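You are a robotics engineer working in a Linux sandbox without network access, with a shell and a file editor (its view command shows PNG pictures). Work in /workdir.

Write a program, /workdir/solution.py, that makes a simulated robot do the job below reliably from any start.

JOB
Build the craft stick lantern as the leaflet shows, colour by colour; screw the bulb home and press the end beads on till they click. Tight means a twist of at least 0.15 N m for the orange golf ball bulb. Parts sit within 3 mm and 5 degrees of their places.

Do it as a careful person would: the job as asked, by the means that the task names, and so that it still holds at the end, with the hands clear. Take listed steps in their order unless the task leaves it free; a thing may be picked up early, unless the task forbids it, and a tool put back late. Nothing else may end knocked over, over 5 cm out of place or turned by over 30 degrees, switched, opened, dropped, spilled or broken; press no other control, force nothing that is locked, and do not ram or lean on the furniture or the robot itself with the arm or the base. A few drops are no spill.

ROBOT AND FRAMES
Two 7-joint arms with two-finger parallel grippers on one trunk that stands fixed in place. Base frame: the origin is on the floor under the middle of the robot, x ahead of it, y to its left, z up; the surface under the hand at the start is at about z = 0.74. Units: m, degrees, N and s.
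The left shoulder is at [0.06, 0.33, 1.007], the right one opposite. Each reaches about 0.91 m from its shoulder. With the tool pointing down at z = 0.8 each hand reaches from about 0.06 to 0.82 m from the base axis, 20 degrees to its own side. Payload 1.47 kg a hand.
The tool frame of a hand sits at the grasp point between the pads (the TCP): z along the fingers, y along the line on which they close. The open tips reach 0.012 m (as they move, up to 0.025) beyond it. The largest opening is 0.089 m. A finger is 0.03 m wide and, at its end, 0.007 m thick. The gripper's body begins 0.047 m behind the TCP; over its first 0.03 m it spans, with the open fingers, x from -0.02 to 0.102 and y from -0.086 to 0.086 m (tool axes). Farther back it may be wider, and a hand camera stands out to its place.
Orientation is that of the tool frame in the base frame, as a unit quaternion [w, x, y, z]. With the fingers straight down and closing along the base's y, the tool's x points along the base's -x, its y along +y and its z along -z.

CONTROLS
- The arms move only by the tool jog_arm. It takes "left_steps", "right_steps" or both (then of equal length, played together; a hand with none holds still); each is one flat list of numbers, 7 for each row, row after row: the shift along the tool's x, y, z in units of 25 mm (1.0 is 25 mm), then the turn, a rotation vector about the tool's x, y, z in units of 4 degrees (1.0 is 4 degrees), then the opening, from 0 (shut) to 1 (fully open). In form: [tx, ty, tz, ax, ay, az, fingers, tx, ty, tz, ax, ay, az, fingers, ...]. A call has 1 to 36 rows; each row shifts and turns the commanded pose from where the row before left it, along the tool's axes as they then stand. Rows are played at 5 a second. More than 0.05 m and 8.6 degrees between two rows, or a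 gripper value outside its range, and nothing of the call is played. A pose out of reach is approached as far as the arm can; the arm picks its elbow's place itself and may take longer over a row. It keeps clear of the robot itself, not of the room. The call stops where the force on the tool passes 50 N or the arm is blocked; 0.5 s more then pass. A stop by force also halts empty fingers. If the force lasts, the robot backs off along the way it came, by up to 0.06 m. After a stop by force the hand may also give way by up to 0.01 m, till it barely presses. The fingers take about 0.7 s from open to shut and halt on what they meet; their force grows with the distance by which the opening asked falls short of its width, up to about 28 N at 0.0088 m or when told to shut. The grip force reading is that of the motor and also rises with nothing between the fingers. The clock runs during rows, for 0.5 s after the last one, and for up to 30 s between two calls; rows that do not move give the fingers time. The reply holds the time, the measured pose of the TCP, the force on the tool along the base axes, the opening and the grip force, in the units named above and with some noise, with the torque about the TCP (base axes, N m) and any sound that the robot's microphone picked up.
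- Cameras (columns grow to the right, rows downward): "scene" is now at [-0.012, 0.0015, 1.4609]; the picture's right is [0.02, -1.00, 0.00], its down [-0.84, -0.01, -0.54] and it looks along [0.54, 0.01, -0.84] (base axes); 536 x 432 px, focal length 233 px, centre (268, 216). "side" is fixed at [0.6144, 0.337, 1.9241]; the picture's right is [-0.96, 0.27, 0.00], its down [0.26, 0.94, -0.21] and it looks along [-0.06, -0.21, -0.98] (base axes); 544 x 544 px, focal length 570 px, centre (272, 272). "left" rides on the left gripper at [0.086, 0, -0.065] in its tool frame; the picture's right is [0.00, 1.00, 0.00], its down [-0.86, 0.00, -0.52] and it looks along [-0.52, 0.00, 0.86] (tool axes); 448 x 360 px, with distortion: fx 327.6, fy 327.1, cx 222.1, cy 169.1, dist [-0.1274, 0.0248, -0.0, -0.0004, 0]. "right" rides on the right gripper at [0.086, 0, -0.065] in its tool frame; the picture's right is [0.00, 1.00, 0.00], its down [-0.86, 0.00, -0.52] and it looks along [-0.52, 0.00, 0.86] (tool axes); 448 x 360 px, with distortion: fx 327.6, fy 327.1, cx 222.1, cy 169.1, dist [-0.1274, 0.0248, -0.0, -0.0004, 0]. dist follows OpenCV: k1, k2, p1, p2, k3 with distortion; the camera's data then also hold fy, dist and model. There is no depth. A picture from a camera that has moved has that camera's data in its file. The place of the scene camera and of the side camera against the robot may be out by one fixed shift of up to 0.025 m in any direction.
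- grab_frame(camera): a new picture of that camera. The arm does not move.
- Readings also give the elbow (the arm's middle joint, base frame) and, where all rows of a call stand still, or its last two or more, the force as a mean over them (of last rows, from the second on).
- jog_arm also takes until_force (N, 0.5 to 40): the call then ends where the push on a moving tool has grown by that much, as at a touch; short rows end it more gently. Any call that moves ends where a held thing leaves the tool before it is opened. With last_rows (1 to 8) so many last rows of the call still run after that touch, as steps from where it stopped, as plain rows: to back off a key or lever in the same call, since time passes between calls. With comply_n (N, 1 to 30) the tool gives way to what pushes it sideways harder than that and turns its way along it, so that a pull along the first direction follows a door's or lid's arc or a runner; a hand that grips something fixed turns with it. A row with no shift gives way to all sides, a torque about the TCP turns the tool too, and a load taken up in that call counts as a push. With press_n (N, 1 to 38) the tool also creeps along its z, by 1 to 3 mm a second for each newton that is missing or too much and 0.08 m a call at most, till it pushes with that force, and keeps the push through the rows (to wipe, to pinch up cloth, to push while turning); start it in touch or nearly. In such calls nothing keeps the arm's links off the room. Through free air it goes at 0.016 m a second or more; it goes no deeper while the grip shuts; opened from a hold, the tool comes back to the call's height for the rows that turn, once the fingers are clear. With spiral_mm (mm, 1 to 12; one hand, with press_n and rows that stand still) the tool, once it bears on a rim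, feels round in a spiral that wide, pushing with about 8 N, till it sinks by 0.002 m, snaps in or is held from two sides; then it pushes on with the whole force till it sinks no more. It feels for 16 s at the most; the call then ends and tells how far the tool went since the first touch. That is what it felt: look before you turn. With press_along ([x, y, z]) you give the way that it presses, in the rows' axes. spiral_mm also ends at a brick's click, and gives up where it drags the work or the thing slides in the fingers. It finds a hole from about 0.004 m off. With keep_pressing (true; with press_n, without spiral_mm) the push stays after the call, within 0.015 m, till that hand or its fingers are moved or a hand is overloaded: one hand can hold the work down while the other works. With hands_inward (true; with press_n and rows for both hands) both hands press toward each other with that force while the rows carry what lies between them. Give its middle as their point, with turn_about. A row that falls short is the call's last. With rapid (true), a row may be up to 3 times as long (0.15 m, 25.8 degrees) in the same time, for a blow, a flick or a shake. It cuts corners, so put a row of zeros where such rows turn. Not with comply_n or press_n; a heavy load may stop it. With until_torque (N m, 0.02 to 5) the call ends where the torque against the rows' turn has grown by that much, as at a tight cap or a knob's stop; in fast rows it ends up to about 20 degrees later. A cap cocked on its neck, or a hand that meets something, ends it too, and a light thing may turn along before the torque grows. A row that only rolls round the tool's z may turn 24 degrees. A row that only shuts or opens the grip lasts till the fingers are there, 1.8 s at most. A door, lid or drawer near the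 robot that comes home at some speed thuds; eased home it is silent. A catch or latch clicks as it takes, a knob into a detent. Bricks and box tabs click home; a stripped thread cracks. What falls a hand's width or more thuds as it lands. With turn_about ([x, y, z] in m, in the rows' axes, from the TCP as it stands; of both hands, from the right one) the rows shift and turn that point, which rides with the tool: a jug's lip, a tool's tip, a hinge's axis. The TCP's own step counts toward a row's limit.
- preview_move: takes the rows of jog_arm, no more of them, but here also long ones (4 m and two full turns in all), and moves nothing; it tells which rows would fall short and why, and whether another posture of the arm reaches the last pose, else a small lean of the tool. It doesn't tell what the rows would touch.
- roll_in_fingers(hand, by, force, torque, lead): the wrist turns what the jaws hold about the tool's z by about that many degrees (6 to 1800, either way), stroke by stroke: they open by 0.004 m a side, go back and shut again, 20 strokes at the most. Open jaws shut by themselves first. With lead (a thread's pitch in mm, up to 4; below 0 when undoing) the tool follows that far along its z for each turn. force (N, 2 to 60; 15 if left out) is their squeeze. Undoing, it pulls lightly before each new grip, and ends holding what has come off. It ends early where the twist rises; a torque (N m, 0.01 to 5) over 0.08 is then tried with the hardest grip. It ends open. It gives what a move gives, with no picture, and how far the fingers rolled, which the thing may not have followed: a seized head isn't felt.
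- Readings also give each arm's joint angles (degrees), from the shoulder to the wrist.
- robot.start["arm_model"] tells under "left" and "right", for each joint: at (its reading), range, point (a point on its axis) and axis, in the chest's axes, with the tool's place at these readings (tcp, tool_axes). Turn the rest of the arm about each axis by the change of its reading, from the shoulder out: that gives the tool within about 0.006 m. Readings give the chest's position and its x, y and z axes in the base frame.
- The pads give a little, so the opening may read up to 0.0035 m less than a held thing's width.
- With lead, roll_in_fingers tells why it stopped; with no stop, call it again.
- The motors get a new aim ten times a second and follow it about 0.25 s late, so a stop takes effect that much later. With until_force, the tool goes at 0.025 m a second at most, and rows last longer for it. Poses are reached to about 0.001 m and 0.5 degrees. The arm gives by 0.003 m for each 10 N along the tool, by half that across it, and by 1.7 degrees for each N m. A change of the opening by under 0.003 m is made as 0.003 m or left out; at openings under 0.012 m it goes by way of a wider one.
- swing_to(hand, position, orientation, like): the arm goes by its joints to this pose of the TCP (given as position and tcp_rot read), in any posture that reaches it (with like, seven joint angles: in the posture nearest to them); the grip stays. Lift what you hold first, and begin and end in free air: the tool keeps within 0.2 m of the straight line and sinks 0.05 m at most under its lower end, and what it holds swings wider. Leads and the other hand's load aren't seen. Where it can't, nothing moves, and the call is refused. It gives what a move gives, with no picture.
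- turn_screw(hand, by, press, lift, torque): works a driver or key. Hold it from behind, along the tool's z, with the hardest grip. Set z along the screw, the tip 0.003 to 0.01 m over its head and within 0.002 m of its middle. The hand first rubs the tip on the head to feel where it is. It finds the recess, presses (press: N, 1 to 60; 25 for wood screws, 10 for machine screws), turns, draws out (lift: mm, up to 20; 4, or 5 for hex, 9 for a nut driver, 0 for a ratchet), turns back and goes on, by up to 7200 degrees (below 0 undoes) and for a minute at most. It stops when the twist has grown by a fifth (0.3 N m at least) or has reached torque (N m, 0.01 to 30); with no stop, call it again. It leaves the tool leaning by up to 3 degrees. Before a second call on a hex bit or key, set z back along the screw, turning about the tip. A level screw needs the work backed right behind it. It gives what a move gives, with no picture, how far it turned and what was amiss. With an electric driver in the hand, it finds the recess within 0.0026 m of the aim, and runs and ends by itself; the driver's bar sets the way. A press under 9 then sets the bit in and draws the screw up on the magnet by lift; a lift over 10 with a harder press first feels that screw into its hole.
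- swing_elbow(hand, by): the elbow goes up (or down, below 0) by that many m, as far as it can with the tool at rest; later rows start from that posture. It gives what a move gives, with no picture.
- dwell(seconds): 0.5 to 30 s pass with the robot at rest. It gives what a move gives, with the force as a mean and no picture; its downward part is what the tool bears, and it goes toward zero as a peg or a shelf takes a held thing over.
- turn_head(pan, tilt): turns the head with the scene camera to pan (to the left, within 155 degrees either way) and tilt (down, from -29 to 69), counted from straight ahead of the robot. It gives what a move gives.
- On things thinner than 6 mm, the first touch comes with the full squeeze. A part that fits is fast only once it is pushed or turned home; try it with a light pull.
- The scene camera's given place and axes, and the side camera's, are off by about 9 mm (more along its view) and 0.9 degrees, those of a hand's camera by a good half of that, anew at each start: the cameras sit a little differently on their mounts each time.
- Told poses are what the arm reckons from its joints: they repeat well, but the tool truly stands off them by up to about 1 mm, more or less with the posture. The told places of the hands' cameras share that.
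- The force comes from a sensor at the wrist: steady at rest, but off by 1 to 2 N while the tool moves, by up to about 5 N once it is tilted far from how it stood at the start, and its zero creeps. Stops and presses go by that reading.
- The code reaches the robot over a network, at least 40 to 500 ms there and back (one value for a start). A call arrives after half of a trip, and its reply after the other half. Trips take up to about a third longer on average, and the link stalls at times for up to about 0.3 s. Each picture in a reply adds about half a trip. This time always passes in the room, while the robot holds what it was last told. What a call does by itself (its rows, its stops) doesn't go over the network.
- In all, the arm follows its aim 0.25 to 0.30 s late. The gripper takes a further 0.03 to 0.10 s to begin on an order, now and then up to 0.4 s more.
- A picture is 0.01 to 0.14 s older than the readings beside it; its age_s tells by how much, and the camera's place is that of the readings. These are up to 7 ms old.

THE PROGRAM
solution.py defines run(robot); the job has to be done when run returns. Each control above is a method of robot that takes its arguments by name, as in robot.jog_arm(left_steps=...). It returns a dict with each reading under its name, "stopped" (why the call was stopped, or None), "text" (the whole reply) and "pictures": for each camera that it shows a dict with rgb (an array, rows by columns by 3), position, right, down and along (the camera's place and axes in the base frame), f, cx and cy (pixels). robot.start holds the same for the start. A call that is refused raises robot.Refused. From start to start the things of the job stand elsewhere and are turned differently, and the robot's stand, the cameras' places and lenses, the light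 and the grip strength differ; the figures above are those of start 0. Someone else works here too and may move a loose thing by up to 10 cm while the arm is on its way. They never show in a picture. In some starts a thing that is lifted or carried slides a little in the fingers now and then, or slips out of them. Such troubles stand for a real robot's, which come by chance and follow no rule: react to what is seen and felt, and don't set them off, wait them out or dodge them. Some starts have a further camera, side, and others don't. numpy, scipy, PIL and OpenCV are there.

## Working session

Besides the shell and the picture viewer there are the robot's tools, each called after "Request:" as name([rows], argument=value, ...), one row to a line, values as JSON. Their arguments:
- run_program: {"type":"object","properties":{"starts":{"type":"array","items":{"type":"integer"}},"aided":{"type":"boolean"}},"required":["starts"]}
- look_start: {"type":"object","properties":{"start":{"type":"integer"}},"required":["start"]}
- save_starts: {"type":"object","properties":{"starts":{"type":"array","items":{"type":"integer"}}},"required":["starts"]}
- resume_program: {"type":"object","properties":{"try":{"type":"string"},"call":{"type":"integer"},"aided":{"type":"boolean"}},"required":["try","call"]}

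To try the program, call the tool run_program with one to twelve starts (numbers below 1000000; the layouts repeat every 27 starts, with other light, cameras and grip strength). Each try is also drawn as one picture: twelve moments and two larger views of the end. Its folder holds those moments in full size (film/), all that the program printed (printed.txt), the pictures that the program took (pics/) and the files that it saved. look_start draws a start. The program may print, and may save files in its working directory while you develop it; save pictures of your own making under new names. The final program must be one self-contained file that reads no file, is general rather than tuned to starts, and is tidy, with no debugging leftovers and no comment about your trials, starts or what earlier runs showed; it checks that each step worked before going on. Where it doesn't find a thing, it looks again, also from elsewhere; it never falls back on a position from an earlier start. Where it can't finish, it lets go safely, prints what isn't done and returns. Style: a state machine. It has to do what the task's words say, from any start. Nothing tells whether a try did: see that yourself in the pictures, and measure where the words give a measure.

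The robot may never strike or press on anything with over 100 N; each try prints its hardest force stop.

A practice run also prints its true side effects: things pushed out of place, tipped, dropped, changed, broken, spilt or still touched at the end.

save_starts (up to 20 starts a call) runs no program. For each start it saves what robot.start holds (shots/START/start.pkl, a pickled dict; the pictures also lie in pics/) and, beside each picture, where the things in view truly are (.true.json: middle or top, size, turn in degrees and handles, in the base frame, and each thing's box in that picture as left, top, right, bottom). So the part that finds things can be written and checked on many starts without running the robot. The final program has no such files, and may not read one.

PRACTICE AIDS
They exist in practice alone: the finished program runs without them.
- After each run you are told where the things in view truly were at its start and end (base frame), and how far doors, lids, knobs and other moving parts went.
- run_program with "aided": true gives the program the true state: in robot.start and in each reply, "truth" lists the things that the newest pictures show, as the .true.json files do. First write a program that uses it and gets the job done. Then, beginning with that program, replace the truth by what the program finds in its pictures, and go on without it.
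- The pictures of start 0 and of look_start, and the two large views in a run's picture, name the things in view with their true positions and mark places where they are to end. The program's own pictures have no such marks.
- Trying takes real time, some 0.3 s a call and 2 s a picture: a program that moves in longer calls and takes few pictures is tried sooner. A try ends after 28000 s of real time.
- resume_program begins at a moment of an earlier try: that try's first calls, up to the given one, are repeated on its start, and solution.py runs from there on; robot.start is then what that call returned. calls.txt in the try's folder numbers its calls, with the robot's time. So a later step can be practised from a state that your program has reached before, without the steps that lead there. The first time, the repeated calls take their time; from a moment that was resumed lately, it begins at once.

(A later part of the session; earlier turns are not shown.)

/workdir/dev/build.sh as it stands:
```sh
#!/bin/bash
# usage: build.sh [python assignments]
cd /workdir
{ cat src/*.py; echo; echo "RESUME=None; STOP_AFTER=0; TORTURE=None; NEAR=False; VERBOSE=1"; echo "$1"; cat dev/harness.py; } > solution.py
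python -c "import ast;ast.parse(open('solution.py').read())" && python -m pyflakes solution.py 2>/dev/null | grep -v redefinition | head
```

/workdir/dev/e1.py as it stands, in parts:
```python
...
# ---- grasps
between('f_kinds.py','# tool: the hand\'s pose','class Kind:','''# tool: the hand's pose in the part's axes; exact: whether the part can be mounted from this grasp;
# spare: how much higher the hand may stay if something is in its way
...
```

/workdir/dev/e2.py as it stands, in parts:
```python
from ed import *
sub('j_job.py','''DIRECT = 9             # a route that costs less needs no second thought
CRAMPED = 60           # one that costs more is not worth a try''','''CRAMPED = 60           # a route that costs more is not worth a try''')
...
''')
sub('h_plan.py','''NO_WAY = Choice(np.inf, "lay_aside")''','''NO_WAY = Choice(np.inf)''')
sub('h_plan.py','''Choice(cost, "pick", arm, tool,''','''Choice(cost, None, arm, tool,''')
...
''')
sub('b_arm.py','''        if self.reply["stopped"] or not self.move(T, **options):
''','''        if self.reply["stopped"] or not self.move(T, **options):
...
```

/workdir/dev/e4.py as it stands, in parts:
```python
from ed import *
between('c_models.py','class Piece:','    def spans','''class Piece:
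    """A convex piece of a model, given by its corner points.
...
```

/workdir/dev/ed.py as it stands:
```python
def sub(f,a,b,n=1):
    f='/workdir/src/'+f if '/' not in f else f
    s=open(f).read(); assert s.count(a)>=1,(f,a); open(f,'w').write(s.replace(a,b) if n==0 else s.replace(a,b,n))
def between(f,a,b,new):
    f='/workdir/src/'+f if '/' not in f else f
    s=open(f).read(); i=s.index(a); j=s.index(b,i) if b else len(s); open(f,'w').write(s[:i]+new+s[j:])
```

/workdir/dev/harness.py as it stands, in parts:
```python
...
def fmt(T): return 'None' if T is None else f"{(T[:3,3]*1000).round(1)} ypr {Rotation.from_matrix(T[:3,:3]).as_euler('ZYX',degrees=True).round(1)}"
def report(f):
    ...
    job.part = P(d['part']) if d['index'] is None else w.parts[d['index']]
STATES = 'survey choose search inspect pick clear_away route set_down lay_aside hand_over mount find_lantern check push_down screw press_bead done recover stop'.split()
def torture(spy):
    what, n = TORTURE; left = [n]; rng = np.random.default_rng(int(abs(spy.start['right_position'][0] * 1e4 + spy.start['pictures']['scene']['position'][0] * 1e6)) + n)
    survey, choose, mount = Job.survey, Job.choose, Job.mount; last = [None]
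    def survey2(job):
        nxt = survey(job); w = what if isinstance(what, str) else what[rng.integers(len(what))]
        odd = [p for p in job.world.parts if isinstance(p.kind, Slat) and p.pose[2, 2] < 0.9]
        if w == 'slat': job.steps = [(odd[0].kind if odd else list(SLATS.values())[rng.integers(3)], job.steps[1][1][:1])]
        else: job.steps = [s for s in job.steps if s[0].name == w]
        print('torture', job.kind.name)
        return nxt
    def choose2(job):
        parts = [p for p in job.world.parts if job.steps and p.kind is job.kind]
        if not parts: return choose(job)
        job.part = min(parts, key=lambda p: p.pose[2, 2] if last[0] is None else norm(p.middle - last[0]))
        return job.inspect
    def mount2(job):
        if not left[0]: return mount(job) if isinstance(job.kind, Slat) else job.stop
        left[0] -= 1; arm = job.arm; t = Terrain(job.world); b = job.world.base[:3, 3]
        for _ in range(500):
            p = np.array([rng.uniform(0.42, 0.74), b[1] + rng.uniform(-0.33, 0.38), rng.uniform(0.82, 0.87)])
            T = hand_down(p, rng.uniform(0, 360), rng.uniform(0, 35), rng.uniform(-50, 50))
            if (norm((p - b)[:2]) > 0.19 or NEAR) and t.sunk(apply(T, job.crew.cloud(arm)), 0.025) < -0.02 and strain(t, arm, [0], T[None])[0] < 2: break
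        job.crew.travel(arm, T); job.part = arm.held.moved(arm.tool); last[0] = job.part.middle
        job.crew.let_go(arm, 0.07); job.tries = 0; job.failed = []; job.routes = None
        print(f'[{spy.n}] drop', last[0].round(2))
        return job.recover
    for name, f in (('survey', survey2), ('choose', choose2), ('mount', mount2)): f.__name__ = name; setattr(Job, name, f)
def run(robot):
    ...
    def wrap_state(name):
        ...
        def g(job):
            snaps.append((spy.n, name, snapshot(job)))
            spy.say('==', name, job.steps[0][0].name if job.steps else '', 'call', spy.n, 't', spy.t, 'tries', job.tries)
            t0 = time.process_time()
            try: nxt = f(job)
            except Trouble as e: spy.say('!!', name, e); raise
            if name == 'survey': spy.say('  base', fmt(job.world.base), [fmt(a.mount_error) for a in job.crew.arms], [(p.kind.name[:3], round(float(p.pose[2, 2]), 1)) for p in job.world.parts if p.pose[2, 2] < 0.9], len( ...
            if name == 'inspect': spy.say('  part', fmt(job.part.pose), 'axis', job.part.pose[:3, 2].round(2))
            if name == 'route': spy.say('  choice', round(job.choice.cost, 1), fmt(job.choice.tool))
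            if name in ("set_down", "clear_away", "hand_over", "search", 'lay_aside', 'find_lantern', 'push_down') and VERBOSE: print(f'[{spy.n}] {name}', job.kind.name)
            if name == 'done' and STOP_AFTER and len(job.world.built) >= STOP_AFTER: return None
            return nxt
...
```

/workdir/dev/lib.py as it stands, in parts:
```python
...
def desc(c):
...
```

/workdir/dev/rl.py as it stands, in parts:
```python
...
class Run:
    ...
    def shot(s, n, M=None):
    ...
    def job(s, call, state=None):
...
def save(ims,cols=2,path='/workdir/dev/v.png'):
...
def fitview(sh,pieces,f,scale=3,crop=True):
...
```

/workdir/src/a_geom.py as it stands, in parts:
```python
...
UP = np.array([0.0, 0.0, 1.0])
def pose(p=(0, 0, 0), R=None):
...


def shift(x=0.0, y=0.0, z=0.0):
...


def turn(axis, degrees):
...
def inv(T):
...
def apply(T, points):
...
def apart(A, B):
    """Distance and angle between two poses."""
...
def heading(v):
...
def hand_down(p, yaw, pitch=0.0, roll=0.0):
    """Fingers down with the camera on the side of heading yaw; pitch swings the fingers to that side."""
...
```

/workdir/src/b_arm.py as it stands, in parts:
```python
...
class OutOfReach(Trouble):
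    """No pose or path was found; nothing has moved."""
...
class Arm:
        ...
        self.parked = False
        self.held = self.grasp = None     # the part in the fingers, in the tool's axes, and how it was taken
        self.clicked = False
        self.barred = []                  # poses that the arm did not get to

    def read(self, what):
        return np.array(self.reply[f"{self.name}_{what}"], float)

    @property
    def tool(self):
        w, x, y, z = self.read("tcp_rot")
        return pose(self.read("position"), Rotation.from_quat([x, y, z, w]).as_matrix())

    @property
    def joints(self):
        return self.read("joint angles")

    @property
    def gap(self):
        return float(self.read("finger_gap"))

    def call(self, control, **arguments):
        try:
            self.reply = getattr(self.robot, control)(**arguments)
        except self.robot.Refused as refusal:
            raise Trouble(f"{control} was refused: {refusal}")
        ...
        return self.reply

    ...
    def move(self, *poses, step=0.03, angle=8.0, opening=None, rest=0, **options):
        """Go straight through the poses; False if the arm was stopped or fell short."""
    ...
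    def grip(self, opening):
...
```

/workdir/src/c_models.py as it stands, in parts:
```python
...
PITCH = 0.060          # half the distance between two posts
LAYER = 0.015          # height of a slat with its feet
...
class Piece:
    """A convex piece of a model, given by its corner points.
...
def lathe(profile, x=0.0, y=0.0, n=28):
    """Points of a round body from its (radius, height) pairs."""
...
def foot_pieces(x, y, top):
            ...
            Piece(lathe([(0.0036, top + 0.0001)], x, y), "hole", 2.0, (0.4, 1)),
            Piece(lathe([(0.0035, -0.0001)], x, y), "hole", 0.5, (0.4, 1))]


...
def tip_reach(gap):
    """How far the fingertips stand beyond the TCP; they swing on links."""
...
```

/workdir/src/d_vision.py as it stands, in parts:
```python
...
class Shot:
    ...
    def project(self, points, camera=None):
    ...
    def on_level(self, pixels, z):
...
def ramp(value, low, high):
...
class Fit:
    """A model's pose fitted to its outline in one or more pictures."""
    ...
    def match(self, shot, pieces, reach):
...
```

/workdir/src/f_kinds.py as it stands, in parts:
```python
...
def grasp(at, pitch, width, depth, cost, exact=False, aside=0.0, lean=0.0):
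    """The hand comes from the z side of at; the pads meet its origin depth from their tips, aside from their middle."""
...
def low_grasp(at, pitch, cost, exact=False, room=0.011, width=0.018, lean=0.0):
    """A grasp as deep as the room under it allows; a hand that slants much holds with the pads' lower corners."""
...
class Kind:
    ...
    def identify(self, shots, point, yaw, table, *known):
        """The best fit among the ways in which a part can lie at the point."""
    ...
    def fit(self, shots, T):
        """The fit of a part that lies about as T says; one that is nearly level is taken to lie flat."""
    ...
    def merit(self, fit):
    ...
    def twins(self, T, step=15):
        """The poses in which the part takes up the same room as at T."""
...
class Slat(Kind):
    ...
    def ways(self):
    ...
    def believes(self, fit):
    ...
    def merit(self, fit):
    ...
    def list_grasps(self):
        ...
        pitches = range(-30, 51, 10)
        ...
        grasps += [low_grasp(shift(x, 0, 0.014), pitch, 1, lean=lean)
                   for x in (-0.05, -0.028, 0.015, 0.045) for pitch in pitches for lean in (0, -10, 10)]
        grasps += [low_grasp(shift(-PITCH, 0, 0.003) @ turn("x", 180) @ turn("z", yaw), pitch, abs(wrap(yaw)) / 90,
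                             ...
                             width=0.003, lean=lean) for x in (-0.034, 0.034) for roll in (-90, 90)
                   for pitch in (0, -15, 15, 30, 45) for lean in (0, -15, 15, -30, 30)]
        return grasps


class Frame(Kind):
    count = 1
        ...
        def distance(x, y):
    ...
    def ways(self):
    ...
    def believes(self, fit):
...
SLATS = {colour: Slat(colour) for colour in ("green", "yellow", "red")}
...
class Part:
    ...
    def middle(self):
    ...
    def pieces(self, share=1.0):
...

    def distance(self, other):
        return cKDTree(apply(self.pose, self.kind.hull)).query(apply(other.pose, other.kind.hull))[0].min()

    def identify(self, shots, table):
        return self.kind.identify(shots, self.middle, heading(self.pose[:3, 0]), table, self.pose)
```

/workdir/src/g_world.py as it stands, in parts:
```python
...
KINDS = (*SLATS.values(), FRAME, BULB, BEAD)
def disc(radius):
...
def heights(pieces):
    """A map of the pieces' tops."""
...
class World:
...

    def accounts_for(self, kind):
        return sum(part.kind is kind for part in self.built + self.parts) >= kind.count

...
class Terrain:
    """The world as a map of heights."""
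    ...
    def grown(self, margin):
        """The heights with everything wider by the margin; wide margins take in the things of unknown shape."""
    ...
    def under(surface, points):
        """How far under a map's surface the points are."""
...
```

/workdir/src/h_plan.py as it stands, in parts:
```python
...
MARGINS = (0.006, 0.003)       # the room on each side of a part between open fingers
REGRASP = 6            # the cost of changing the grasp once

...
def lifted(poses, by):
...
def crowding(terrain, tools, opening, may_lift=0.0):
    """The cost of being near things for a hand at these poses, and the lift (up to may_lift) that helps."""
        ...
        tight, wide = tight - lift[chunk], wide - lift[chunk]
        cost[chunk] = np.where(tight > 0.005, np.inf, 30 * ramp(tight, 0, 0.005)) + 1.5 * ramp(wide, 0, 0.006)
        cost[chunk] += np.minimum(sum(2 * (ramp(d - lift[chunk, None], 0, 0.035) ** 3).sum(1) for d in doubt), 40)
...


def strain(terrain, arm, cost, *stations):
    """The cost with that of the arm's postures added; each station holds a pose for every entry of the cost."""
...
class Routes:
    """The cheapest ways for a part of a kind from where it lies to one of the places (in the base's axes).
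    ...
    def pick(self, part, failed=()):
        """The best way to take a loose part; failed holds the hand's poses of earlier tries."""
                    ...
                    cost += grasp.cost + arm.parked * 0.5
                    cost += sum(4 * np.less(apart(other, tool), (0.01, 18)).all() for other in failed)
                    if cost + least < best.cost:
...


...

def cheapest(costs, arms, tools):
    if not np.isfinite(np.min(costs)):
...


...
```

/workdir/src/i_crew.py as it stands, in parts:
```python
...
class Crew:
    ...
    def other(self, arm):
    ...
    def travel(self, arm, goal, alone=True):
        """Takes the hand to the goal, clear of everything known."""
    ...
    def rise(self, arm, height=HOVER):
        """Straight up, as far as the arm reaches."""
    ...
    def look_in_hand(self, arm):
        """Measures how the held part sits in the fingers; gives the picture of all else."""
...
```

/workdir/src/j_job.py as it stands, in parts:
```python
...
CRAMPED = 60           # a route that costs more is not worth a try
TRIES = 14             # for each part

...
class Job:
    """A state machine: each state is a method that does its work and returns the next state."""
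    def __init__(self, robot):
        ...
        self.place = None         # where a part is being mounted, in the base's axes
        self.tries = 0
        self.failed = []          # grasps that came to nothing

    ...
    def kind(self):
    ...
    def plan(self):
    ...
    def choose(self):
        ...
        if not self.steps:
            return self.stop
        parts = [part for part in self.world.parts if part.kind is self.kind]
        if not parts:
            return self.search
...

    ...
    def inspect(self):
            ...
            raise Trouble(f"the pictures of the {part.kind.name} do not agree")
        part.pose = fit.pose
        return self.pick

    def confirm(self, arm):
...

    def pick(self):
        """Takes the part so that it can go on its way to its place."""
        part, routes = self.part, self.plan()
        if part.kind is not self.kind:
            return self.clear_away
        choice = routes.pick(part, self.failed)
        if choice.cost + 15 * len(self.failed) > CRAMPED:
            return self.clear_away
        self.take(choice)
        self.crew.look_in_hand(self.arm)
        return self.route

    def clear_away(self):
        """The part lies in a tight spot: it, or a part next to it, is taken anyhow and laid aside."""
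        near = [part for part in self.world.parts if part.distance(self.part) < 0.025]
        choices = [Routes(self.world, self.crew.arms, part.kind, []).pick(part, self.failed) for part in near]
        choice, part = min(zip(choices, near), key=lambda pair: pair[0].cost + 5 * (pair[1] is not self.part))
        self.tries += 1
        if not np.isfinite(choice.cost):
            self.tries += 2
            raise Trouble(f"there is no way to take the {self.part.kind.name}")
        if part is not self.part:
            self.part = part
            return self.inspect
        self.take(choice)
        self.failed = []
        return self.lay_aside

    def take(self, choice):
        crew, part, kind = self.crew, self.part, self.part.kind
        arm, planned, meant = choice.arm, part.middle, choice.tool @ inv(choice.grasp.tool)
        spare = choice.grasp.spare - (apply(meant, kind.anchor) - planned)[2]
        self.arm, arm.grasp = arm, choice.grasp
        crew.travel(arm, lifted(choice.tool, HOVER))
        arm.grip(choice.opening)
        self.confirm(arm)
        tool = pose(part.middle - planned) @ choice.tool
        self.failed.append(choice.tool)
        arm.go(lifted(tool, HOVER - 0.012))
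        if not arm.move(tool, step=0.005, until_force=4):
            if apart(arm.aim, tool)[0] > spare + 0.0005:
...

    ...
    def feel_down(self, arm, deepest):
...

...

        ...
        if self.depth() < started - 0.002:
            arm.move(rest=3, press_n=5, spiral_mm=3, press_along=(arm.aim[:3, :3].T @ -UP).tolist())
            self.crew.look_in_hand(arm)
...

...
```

View /workdir/dev/v.png

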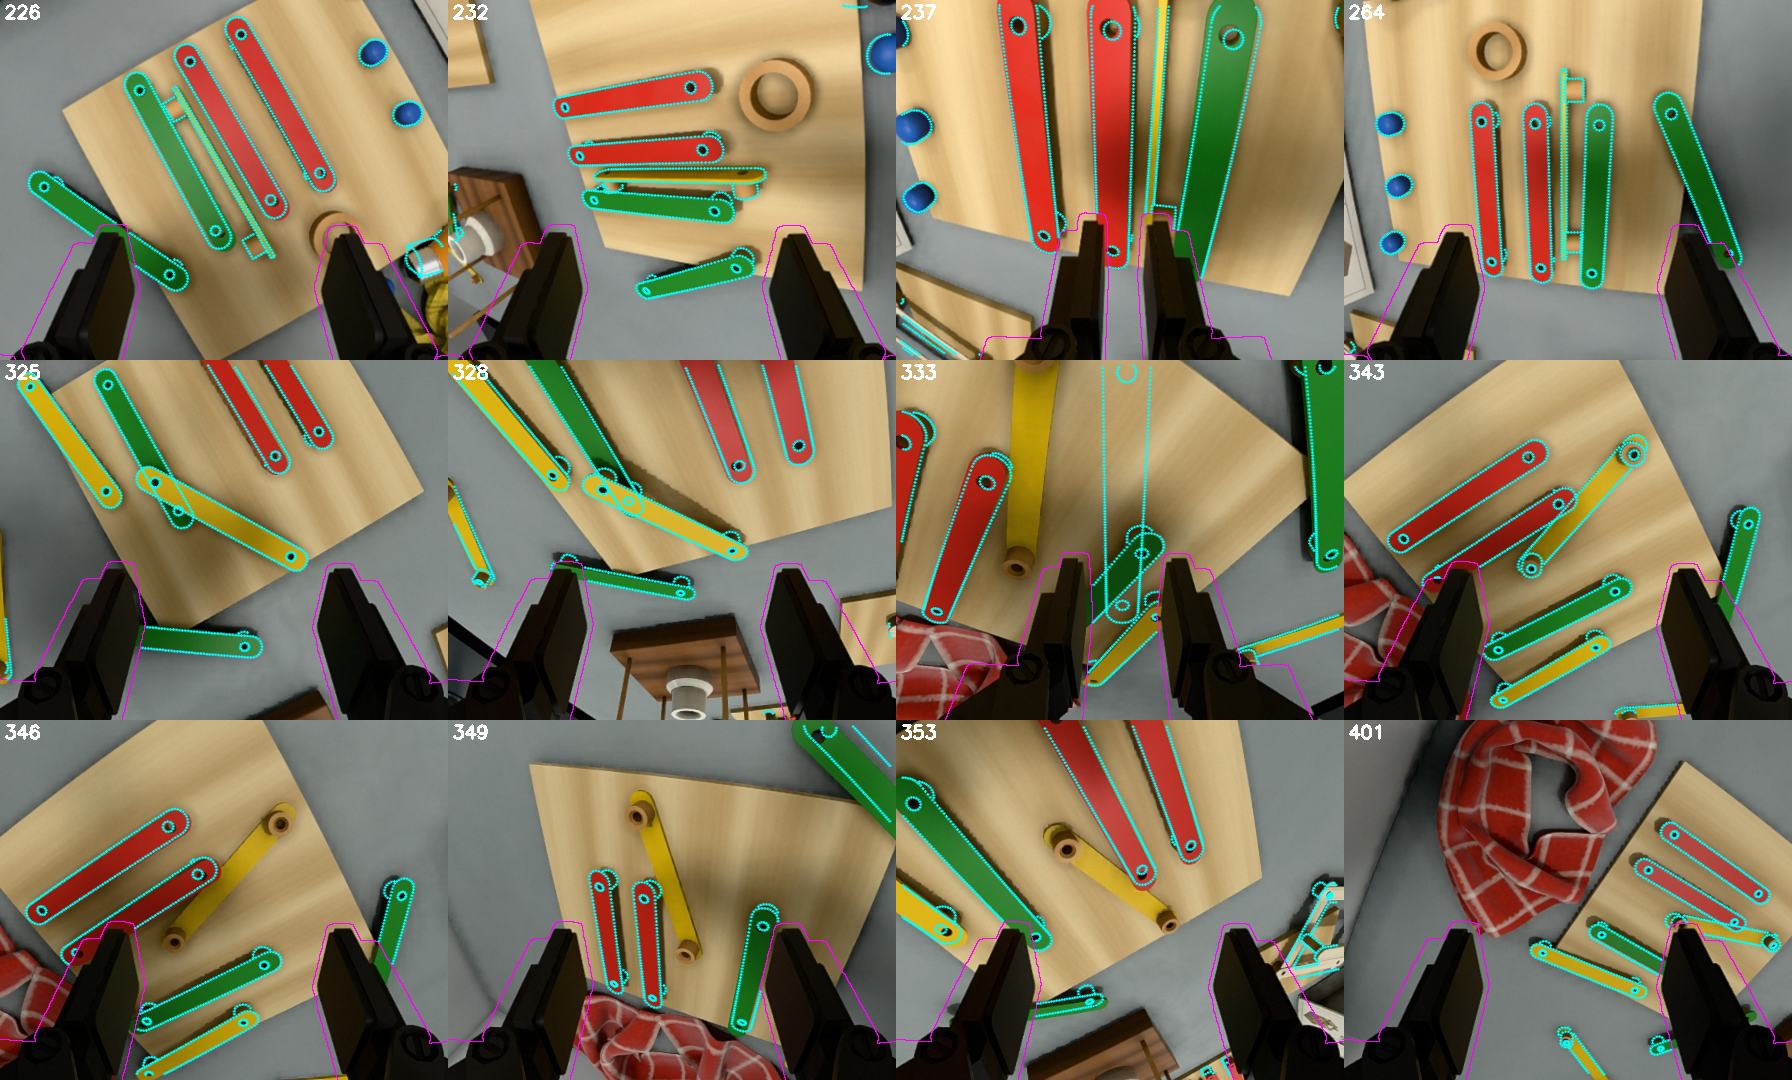

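```bash
cd /workdir/dev; cat > t44.py <<'E'
from rl import *
r=Run('022_start5'); j=r.job(343,'inspect'); p=j.part; print(fmt(p.pose)); w=j.world
S=[r.shot(n) for n in (346,349,353)]
k=p.kind
ray=S[0].project(p.middle)
ims=[]
for height,way in k.ways():
    T=pose(S[0].on_level(ray,w.table+height))@turn('z',heading(p.pose[:3,0]))@way@pose(-k.anchor)
    f=k.fit(S,T); print(fmt(f.pose),report(f),round(f.support,2),round(f.score,2),round(k.merit(f),2),k.believes(f))
f=k.fit(S,p.pose); print(fmt(f.pose),report(f),f.support,f.score)
T=pose((0.6284,0.309,0.7628))@turn('z',109.2)@turn('x',180)
f=k.fit(S,T); print(fmt(f.pose),report(f),f.support,f.score,k.merit(f))
for s in S:
    ims.append(fitview(s,k.model,f)); g=k.fit([s],T); print('  ',fmt(g.pose),report(g))
    g=p.identify([s],w.table); print('  id',fmt(g.pose),report(g))
save(ims,3)
E
python t44.py
```

```text
[627.8 308.  759.7] ypr [108.68  -0.51 180.  ]
[629.2 308.7 745.8] ypr [109.16  -0.02   0.  ] foot:28/0.71/+0.33 hole:72/0.97/-0.22 yellow:390/0.14/+0.85 0.3 0.13 0.41 False
[628.7 308.  764. ] ypr [109.2    0.02 179.98] foot:160/0.78/+0.16 hole:72/0.32/+0.08 yellow:328/0.87/-0.01 0.77 0.34 0.57 False
[612.7 301.9 757. ] ypr [109.48   1.72  93.49] foot:118/0.17/-0.11 hole:24/0.38/+0.05 yellow:359/0.39/+0.10 0.34 0.15 0.21 False
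[646.8 310.3 748.2] ypr [108.83  -0.07 -92.25] foot:127/0.24/-0.25 hole:24/0.21/-0.19 yellow:337/0.33/+0.03 0.3 0.15 0.22 False
[628.7 308.  764. ] ypr [109.2    0.01 179.98] foot:160/0.78/+0.18 hole:72/0.32/+0.15 yellow:328/0.87/-0.02 0.775 0.3388162991903299
[628.7 308.  764. ] ypr [109.22  -0.   179.98] foot:160/0.77/+0.19 hole:72/0.33/+0.24 yellow:328/0.88/+0.00 0.775 0.3393084272283238 0.5699334272283237
   [628.1 307.1 760.6] ypr [ 108.36   -1.98 -179.99] foot:51/0.63/-0.17 hole:24/0.67/+0.50 yellow:119/0.82/-0.26
  id [628.  306.8 760.2] ypr [ 108.17   -2.62 -179.99] foot:51/0.61/-0.32 hole:24/0.71/+0.46 yellow:120/0.80/-0.24
   [630.1 308.8 762.7] ypr [108.04   0.55 179.99] foot:54/0.76/+0.15 hole:24/0.46/-0.24 yellow:111/0.93/-0.08
  id [630.  308.7 762.7] ypr [108.39   0.26 179.99] foot:54/0.78/-0.00 hole:24/0.42/+0.20 yellow:111/0.92/+0.16
   [627.5 306.8 759.4] ypr [109.29   1.11 180.  ] foot:53/0.64/-0.23 hole:24/0.67/-0.06 yellow:99/0.80/-0.19
  id [627.5 305.8 758.1] ypr [ 109.39    1.43 -179.99] foot:53/0.62/-0.19 hole:24/0.62/-0.17 yellow:96/0.80/-0.10
```

View /workdir/dev/v.png

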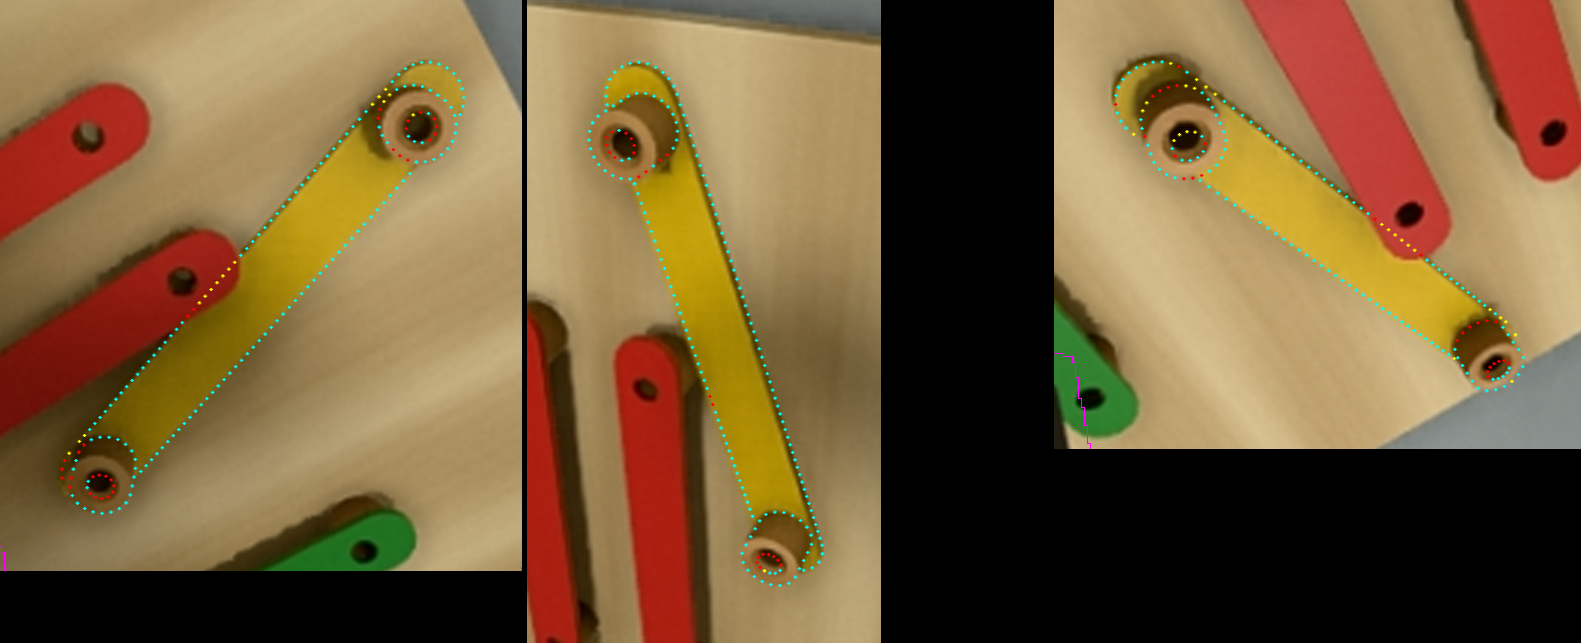

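```bash
cd /workdir/dev; cat > t45.py <<'E'
from rl import *
r=Run('022_start5')
S=[r.shot(n) for n in (346,349,353)]; k=SLATS['yellow']
T=pose((0.6284,0.309,0.7628))@turn('z',109.2)@turn('x',180)
for rad,z in ((0.0035,0),(0.0035,0.0015),(0.0035,0.002),(0.0035,0.0025),(0.0033,0.002),(0.0033,0.003),(0.0055,0),(0.005,0)):
    m=list(k.model)
    for i,x in ((4,-PITCH),(7,PITCH)): m[i]=Piece(lathe([(rad,z-0.0001)],x,0),'hole',0.5,(0.4,1))
    f=Fit(S,m,T,(*k.slack[:3],*k.slack_flat)); print(rad,z,fmt(f.pose),report(f),round(f.score,3))
E
python t45.py
```

```text
0.0035 0 [628.7 308.  764. ] ypr [109.22  -0.   179.98] foot:160/0.77/+0.19 hole:72/0.33/+0.24 yellow:328/0.88/+0.00 0.339
0.0035 0.0015 [628.7 308.2 763.8] ypr [109.11   0.27 179.99] foot:160/0.81/+0.29 hole:72/0.75/+0.02 yellow:329/0.88/+0.01 0.357
0.0035 0.002 [628.6 308.3 763.8] ypr [109.1    0.2  179.99] foot:160/0.83/+0.37 hole:72/0.88/+0.03 yellow:327/0.89/+0.02 0.373
0.0035 0.0025 [628.6 308.4 763.9] ypr [109.09   0.23 179.99] foot:160/0.83/+0.36 hole:72/0.97/-0.11 yellow:329/0.88/+0.04 0.382
0.0033 0.002 [628.6 308.4 763.8] ypr [109.09   0.24 180.  ] foot:160/0.86/+0.38 hole:72/0.93/+0.15 yellow:329/0.88/+0.03 0.37
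0.0033 0.003 [628.6 308.4 764.1] ypr [109.06   0.19 179.99] foot:160/0.84/+0.33 hole:72/0.97/+0.06 yellow:331/0.88/+0.03 0.381
0.0055 0 [628.6 308.3 764. ] ypr [109.16   0.06 179.98] foot:154/0.84/+0.33 hole:88/0.80/-0.53 yellow:328/0.89/+0.01 0.361
0.005 0 [628.6 308.4 763.9] ypr [109.12   0.27 179.99] foot:158/0.83/+0.36 hole:80/0.95/+0.03 yellow:331/0.88/+0.02 0.373
```

```bash
cd /workdir/dev; python - <<'E'
from ed import *
sub('c_models.py','Piece(lathe([(0.0035, -0.0001)], x, y), "hole", 0.5, (0.4, 1))','Piece(lathe([(0.0034, 0.0026)], x, y), "hole", 0.5, (0.6, 1))')
E
cat > t46.py <<'E'
import re,glob,numpy as np
for f in sorted(glob.glob('/workdir/runs/01[789]*/trace.txt')+glob.glob('/workdir/runs/02*/trace.txt')):
    state=''; t0=None; p0=None; ts=0; n=0; prev=None; held=False
    for l in open(f):
        if l.startswith('=='): state=' '.join(l.split()[1:3])
        m=re.match(r'(\d+) (\w+).* t=([\d.]+) ([lr]) p\[(.*?)\].* g ([\d.]+)',l)
        if not m: continue
        p=np.array(m[5].split(','),float); t=float(m[3]); g=float(m[6])
        if state.startswith('pick') and prev is not None and g<prev-0.004 and m[2]=='jog_a' and p[2]<0.83 and 'until' not in l: t0,p0=t,p
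        prev=g
        if 'STOP' in l and 'force' not in l.split('STOP')[1][:60] and 'touch' not in l.split('STOP')[1][:60] and t0:
            print(f.split('/')[-2],m[1],m[2],state,'dt',round(t-t0,1),'from',p0.round(2),'at',p.round(2),l.split('STOP')[1][:50].strip())
E
python t46.py | grep -v -i 'push\|twist' | cut -c1-170
```

```text
018_start9 555 jog_a mount red dt 21.2 from [ 0.65 -0.2   0.77] at [0.5  0.05 0.87] stopped in row 3 (right hand): it sank and bears
019_start4 834 jog_a mount bead dt 29.1 from [0.31 0.18 0.77] at [ 0.46 -0.02  0.9 ] stopped in row 3 (right hand): it sank and bears
020_start12 467 jog_a pick green dt 0.0 from [0.54 0.26 0.82] at [0.54 0.26 0.82] stopped in row 5 (left hand): the held thing left
020_start12 526 swing mount yellow dt 5.9 from [0.5  0.15 0.78] at [0.54 0.07 0.88] stopped (left hand): the held thing left the tool
020_start12 594 swing hand_over yellow dt 6.1 from [0.47 0.07 0.77] at [0.5  0.13 0.88] stopped (right hand): the held thing left the too
020_start14 457 jog_a pick yellow dt 0.0 from [0.78 0.36 0.83] at [0.78 0.36 0.83] stopped in row 5 (left hand): the held thing left
020_start2 642 swing mount red dt 7.4 from [0.63 0.27 0.78] at [0.6  0.09 0.91] stopped (left hand): the held thing left the tool
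020_start23 458 jog_a mount yellow dt 32.9 from [0.6  0.15 0.78] at [ 0.52 -0.    0.86] stopped in row 3 (left hand): it sank and bears a
020_start23 644 jog_a pick bead dt 0.0 from [ 0.75 -0.33  0.83] at [ 0.75 -0.33  0.83] stopped in row 5 (right hand): the held thing lef
020_start23 739 jog_a mount bead dt 27.0 from [ 0.69 -0.45  0.78] at [ 0.46 -0.01  0.91] stopped in row 3 (right hand): it sank and bears
020_start26 863 jog_a mount bead dt 22.8 from [ 0.62 -0.26  0.77] at [ 0.43 -0.02  0.9 ] stopped in row 3 (right hand): it sank and bears
020_start3 731 jog_a mount bead dt 20.1 from [ 0.73 -0.39  0.78] at [0.61 0.02 0.91] stopped in row 3 (right hand): it sank and bears
020_start6 235 jog_a pick yellow dt 0.0 from [0.5  0.36 0.83] at [0.5  0.36 0.83] stopped in row 5 (left hand): the held thing left
020_start8 798 jog_a mount bead dt 23.4 from [ 0.58 -0.47  0.78] at [ 0.5  -0.14  0.9 ] stopped in row 3 (right hand): it sank and bears
020_start8 902 jog_a mount bead dt 29.9 from [ 0.78 -0.37  0.77] at [ 0.48 -0.02  0.9 ] stopped in row 3 (right hand): it sank and bears
020_start8 1005 jog_a mount bead dt 25.1 from [ 0.62 -0.34  0.78] at [ 0.48 -0.02  0.9 ] stopped in row 3 (right hand): it sank and bears
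```

```bash
cd /workdir; grep -H '^!!' runs/020*/trace.txt runs/021*/trace.txt runs/018*/trace.txt | sed 's/runs.//; s/.trace.txt:!!//' | sort | uniq -c | cut -c1-150; ls runs/020_start12; head -c 1500 runs/020_start12/printed.txt
```

```text
      1 018_start1 pick the green slat is not where it was
      3 018_start1 press_bead the right hand did not get through: out of reach
     15 018_start4 pick there is no way to take the bead
      2 018_start4 press_bead the right hand did not get through: out of reach
      1 018_start9 pick the green slat is not where it was
      4 018_start9 press_bead the right hand did not get through: out of reach
      4 020_start0 inspect the right arm did not get through: out of reach
      4 020_start0 inspect the right hand did not get through: out of reach
      2 020_start0 pick the right arm did not get through: out of reach
      4 020_start0 pick the right hand did not get through: out of reach
      1 020_start12 hand_over the right arm did not get through: stopped (right hand): the held thing left the tool; the commanded pose is now the mea
      5 020_start12 inspect the pictures of the yellow slat do not agree
      3 020_start12 inspect the right arm did not get through: out of reach
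      1 020_start12 mount the left arm did not get through: stopped (left hand): the held thing left the tool; the commanded pose is now the measured 
      1 020_start12 pick the left hand did not get through: stopped in row 5 (left hand): the held thing left the tool; the commanded pose is now the 
      1 020_start12 pick the right arm did not get through: out of reach
      1 020_start12 pick there is no clear way for the left arm
      1 020_start14 pick the left hand did not get through: stopped in row 5 (left hand): the held thing left the tool; the commanded pose is now the 
      4 020_start19 clear_away there is no way to take the handle frame
     13 020_start2 hand_over the right hand did not get through: out of reach
      1 020_start2 mount the left arm did not get through: stopped (left hand): the held thing left the tool; the commanded pose is now the measured o
      1 020_start2 pick the red slat is not where it was
      2 020_start2 pick the right hand did not get through: stopped in row 8 (right hand): the force on the tool changed by as much as was asked; the 
      1 020_start23 pick the red slat is not where it was
      1 020_start23 pick the right hand did not get through: stopped in row 5 (right hand): the held thing left the tool; the commanded pose is now th
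      1 020_start26 mount the bead does not show in the fingers
      1 020_start3 pick the red slat is not where it was
      4 020_start5 clear_away there is no way to take the yellow slat
      4 020_start5 inspect the right arm did not get through: out of reach
      1 020_start5 pick the green slat is not where it was
      3 020_start5 pick the right arm did not get through: out of reach
     15 020_start6 hand_over there is no clear way for the left arm
      1 020_start6 pick the fingers did not close on the green slat as they should
      1 020_start6 pick the left hand did not get through: stopped in row 5 (left hand): the held thing left the tool; the commanded pose is now the m
      1 020_start7 hand_over the left hand did not get through: out of reach
     14 020_start7 hand_over there is no clear way for the left arm
      1 020_start7 pick there is no clear way for the left arm
      7 020_start8 mount the bead does not show in the fingers
      1 020_start8 pick the left hand did not get through: stopped in row 8 (left hand): the force on the tool changed by as much as was asked; the co
      1 021_start0 pick the fingers meet something beside the green slat
calls.txt
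film
film.png
pics
printed.txt
snaps.pkl
solution.py
trace.txt
[78] search bulb
[107] set_down bulb
pick: the right arm did not get through: out of reach
[203] find_lantern green slat
pick: there is no clear way for the left arm
pick: the left hand did not get through: stopped in row 5 (left hand): the held thing left the tool; the commanded pose is now the measured one
mount: the left arm did not get through: stopped (left hand): the held thing left the tool; the commanded pose is now the measured one
hand_over: the right arm did not get through: stopped (right hand): the held thing left the tool; the commanded pose is now the measured one
[616] search yellow slat
inspect: the pictures of the yellow slat do not agree
[630] search yellow slat
inspect: the pictures of the yellow slat do not agree
[644] search yellow slat
[650] search yellow slat
inspect: the pictures of the yellow slat do not agree
[664] search yellow slat
inspect: the pictures of the yellow slat do not agree
[678] search yellow slat
[684] search yellow slat
inspect: the pictures of the yellow slat do not agree
[698] search yellow slat
[721] lay_aside yellow slat
[726] search yellow slat
inspect: the right arm did not get through: out of reach
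inspect: the right arm did not get through: out of reach
inspect: the right arm did not get through: out of reach
Not done: 1 x yellow slat.
Not done: 2 x red slat.
Not done: 1 x handle frame.
Not done: 4 x bead.
calls 740 time 1210.7 built 10
```

```bash
cd /workdir/dev; python - <<'E'
from ed import *
# planner
sub('h_plan.py','''np.where(tight > 0.005, np.inf, 30 * ramp(tight, 0, 0.005))''','''np.where(tight > 0.003, np.inf, 18 * ramp(tight, 0, 0.003))''')
sub('h_plan.py','cost += sum(4 * np.less(apart(other, tool), (0.01, 18)).all() for other in failed)','cost += sum(8 * np.less(apart(other, tool), (0.01, 18)).all() for other in failed)')
sub('h_plan.py','''def cheapest(costs, arms, tools):''','''def dragging_poses(terrain, arms, slats):
    """The best (arm, (first pose, last pose)) for a fingertip's edge to draw one of the slats along its length."""
    ways, cost = [], []
    for rank, slat in enumerate(slats):
        for T in slat.kind.twins(slat.pose):
            ahead = apply(T, [(x, 0, 0.004) for x in np.arange(0.09, 0.08 + DRAG, 0.005)])
            beside = apply(T, list(product(np.arange(0, 0.075, 0.005), (-0.018, 0.018), [0.012])))
            price = 10 * np.sum(terrain.under(np.maximum(terrain.grown(0.006), terrain.doubt), ahead) > 0)
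            price += 5 * rank + np.sum(terrain.under(terrain.height, beside) > 0)
            for yaw, pitch in product(range(0, 360, 30), (20, 35)):
                tool = hand_down(apply(T, LAYER * UP), yaw, pitch) @ shift(0.015, 0, -tip_reach(0))
                ways.append((tool, pose(DRAG * T[:3, 0]) @ tool))
                cost.append(price + pitch / 10)
    if not ways:
        raise OutOfReach("nothing can be taken or drawn out of the way")
    first, last = np.array(ways).swapaxes(0, 1)
    cost += crowding(terrain, lifted(first, 0.003), 0.0)[0] + crowding(terrain, lifted(last, 0.003), 0.0)[0]
    return cheapest([strain(terrain, arm, cost, last, lifted(first, 0.03)) for arm in arms], arms, ways)


def cheapest(costs, arms, tools):''')
sub('h_plan.py','''REGRASP = 6 ''','''DRAG = 0.04            # how far a slat is drawn out from between others
REGRASP = 6 ''')
# kinds
sub('f_kinds.py','for x in (-0.05, -0.028, 0.015, 0.045) for pitch','for x in (-0.074, -0.063, -0.05, -0.028, 0.015, 0.045) for pitch')
sub('f_kinds.py','''                   for pitch in (0, -15, 15, 30, 45) for lean in (0, -15, 15, -30, 30)]
        return grasps
''','''                   for pitch in (0, -15, 15, 30, 45) for lean in (0, -15, 15, -30, 30)]
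        grasps += [low_grasp(shift(-0.071, 0, 0.0075) @ turn("x", roll), pitch, 3, room=0.007, width=0.015, lean=lean)
                   for roll in (-90, 90) for pitch in (0, -15, 15) for lean in (0, -15, 15)]
        return grasps
''')
between('f_kinds.py','    def distance(self, other):','    def identify(self, shots, table):','')
sub('g_world.py','''    def accounts_for(self, kind):''','''    def next_to(self, part):
        """The loose parts that leave no room for a finger beside this one, the worst first."""
        around = cv2.dilate(heights(part.pieces()), disc(0.016)) > 0
        cells = {other: np.sum(around & (heights(other.pieces()) > 0)) for other in self.parts if other is not part}
        return sorted(filter(cells.get, cells), key=cells.get, reverse=True)

    def accounts_for(self, kind):''')
# job
between('j_job.py','    def pick(self):','    def take(self, choice):','''    def pick(self):
        """Takes the part so that it can go on its way to its place."""
        choice = self.plan().pick(self.part, self.failed)
        if choice.cost + 15 * len(self.failed) > CRAMPED:
            return self.make_room
        self.take(choice)
        self.crew.look_in_hand(self.arm)
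        return self.route

    def make_room(self):
        """The part lies in a tight spot: it, or one next to it, has to go elsewhere."""
        self.tries += 1
        self.in_the_way = True
        if self.any_grasp(self.part).cost + 8 * len(self.failed) < CRAMPED:
            return self.clear_away
        for part in self.world.next_to(self.part):
            if self.any_grasp(part).cost < CRAMPED:
                self.part = part
                return self.inspect
        return self.drag

    def any_grasp(self, part):
        return Routes(self.world, self.crew.arms, part.kind, []).pick(part, self.failed)

    def clear_away(self):
        """Takes the part anyhow, to lay it aside."""
        choice = self.any_grasp(self.part)
        if choice.cost > CRAMPED:
            return self.drag
        self.take(choice)
        self.failed = []
        return self.lay_aside

    def drag(self):
        """Shut fingers bear on a slat and draw it out from between its neighbours."""
        crew, world = self.crew, self.world
        self.tries += 1
        slats = [part for part in [self.part, *world.next_to(self.part)]
                 if isinstance(part.kind, Slat) and part.pose[2, 2] > 0.95]
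        arm, (first, last) = dragging_poses(Terrain(world), crew.arms, slats)
        self.arm = arm
        arm.grip(0)
        crew.travel(arm, lifted(first, 0.03))
        if not arm.move(lifted(first, -0.005), step=0.004, until_force=3):
            arm.move(last @ inv(first) @ arm.aim, step=0.004, press_n=5, press_along=arm.downward)
        crew.rise(arm)
        self.failed = []
        return self.choose

''')
sub('j_job.py','''        part.pose = fit.pose
        return self.pick
''','''        part.pose = fit.pose
        return self.clear_away if self.in_the_way else self.pick
''')
sub('j_job.py','''            return self.stop
        parts = [part for''','''            return self.stop
        self.in_the_way = False
        parts = [part for''')
sub('j_job.py','''        self.tries = 0
        self.failed = []          # grasps''','''        self.in_the_way = False   # whether the part is only to be laid aside
        self.tries = 0
        self.failed = []          # grasps''')
sub('j_job.py','press_along=(arm.aim[:3, :3].T @ -UP).tolist())','press_along=arm.downward)')
sub('j_job.py','TRIES = 14 ','TRIES = 24 ')
sub('b_arm.py','''    def call(self, control, **arguments):''','''    @property
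    def downward(self):
        """Straight down, in the tool's axes."""
        return (-self.aim[2, :3]).tolist()

    def call(self, control, **arguments):''')
sub('/workdir/dev/harness.py',"pick clear_away route","pick make_room clear_away drag route")
sub('/workdir/dev/harness.py','"set_down", "clear_away",','"set_down", "clear_away", "drag",')
E
cat > t47.py <<'E'
from rl import *
print({k.name:len(k.grasps) for k in KINDS})
for name,call in (('022_start13',309),('022_start13',420),('022_start5',232),('022_start5',264)):
    r=Run(name); j=r.job(call,'pick'); j.failed=[]; t0=time.time()
    print(name,call,j.part.kind.name,j.part.middle.round(3),desc(j.plan().pick(j.part)),round(time.time()-t0,1))
    for p in [j.part]+j.world.next_to(j.part):
        c=j.any_grasp(p); print('   ',p.kind.name,p.middle.round(3),desc(c),c.grasp and c.grasp.tool[:3,3].round(3),round(time.time()-t0,1))
    slats=[p for p in [j.part,*j.world.next_to(j.part)] if isinstance(p.kind,Slat) and p.pose[2,2]>0.95]
    a,(f,l)=dragging_poses(Terrain(j.world),j.crew.arms,slats); print('   drag',a.name,fmt(f),(l-f)[:3,3].round(3))
E
python t47.py
```

```text
{'green slat': 311, 'yellow slat': 311, 'red slat': 311, 'handle frame': 296, 'bulb': 75, 'bead': 180}
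022_start13 309 green slat [ 0.666 -0.121  0.762] 9.9 right p[ 0.663 -0.046  0.779] z[-0.01  0.34 -0.94] x[ 0.04 -0.94 -0.34] ex=False 2.3
    green slat [ 0.666 -0.121  0.762] 2.5 right p[ 0.663 -0.046  0.779] z[-0.01  0.34 -0.94] x[ 0.04 -0.94 -0.34] ex=False [-0.075  0.     0.032] 2.9
    yellow slat [ 0.685 -0.14   0.76 ] 9.7 right p[ 0.685 -0.216  0.783] z[-0.   -0.47 -0.88] x[ 0.    0.88 -0.47] ex=False [-0.075  0.     0.032] 3.6
    red slat [ 0.639 -0.14   0.759] 7.9 right p[ 0.637 -0.214  0.782] z[ 0.02  0.52 -0.85] x[0.02 0.85 0.52] ex=False [-0.073  0.     0.032] 4.8
   drag right [ 689.8 -137.5  788.6] ypr [ 30. -20. 180.] [0.    0.04  0.001]
022_start13 420 green slat [ 0.666 -0.12   0.762] 9.4 right p[ 0.663 -0.046  0.779] z[-0.01  0.34 -0.94] x[ 0.04 -0.94 -0.34] ex=False 2.2
    green slat [ 0.666 -0.12   0.762] 2.0 right p[ 0.663 -0.046  0.779] z[-0.01  0.34 -0.94] x[ 0.04 -0.94 -0.34] ex=False [-0.075  0.     0.032] 2.9
    yellow slat [ 0.688 -0.141  0.761] 2.4 right p[ 0.69  -0.216  0.778] z[ 0.01 -0.32 -0.95] x[-0.03  0.95 -0.32] ex=False [-0.075  0.     0.032] 3.4
    red slat [ 0.642 -0.141  0.762] 3.7 right p[ 0.642 -0.214  0.784] z[ 0.    0.35 -0.94] x[0.   0.94 0.35] ex=False [-0.073  0.     0.032] 4.5
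   drag right [ 693.  -137.9  789.6] ypr [ 30. -20. 180.] [-0.001  0.04   0.001]
022_start5 232 yellow slat [ 0.58  -0.263  0.757] 11.4 right p[ 0.573 -0.333  0.778] z[ 0.01 -0.26 -0.97] x[-0.    0.97 -0.26] ex=False 1.5
    yellow slat [ 0.58  -0.263  0.757] 3.9 right p[ 0.573 -0.333  0.778] z[ 0.01 -0.26 -0.97] x[-0.    0.97 -0.26] ex=False [-0.071  0.021  0.008] 2.0
    red slat [ 0.599 -0.238  0.76 ] 2.2 right p[ 0.598 -0.163  0.777] z[-0.    0.19 -0.98] x[ 0.01 -0.98 -0.19] ex=False [-0.075  0.     0.03 ] 2.6
    green slat [ 0.553 -0.237  0.759] 2.2 right p[ 0.555 -0.163  0.777] z[ 0.    0.19 -0.98] x[-0.02 -0.98 -0.19] ex=False [-0.075  0.     0.03 ] 3.2
   drag left [ 558.3 -240.3  787.9] ypr [-30. -20. 180.] [0.001 0.04  0.001]
022_start5 264 yellow slat [ 0.581 -0.263  0.757] 13.0 right p[ 0.572 -0.334  0.778] z[ 0.14 -0.   -0.99] x[-0.01  1.   -0.  ] ex=False 1.4
    yellow slat [ 0.581 -0.263  0.757] 5.5 right p[ 0.572 -0.334  0.778] z[ 0.14 -0.   -0.99] x[-0.01  1.   -0.  ] ex=False [-0.071  0.018  0.008] 1.9
    red slat [ 0.6   -0.238  0.759] 2.4 right p[ 0.598 -0.164  0.777] z[-0.    0.2  -0.98] x[ 0.02 -0.98 -0.2 ] ex=False [-0.075  0.     0.03 ] 2.5
    green slat [ 0.555 -0.239  0.761] 1.8 right p[ 0.556 -0.165  0.778] z[ 0.    0.19 -0.98] x[-0.01 -0.98 -0.19] ex=False [-0.075  0.     0.03 ] 3.0
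   drag right [ 555.3 -233.5  790.1] ypr [ 90. -20. 180.] [-0.   -0.04 -0.  ]
```

```bash
cd /workdir/dev; python - <<'E'
from ed import *
sub('/workdir/dev/harness.py',"    for name, f in (('survey', survey2),","""    pick = Job.pick; drags = [2]
    def pick2(job):
        if drags[0] and isinstance(job.kind, Slat) and job.part.pose[2, 2] > 0.95:
            drags[0] -= 1; print(f'[{spy.n}] forced drag'); return job.drag
        return pick(job)
    for name, f in (('pick', pick2), ('survey', survey2),""")
E
./build.sh "TORTURE=(('slat','bead','bead','bulb','handle frame'),5)"
```

```text
(no output)
```

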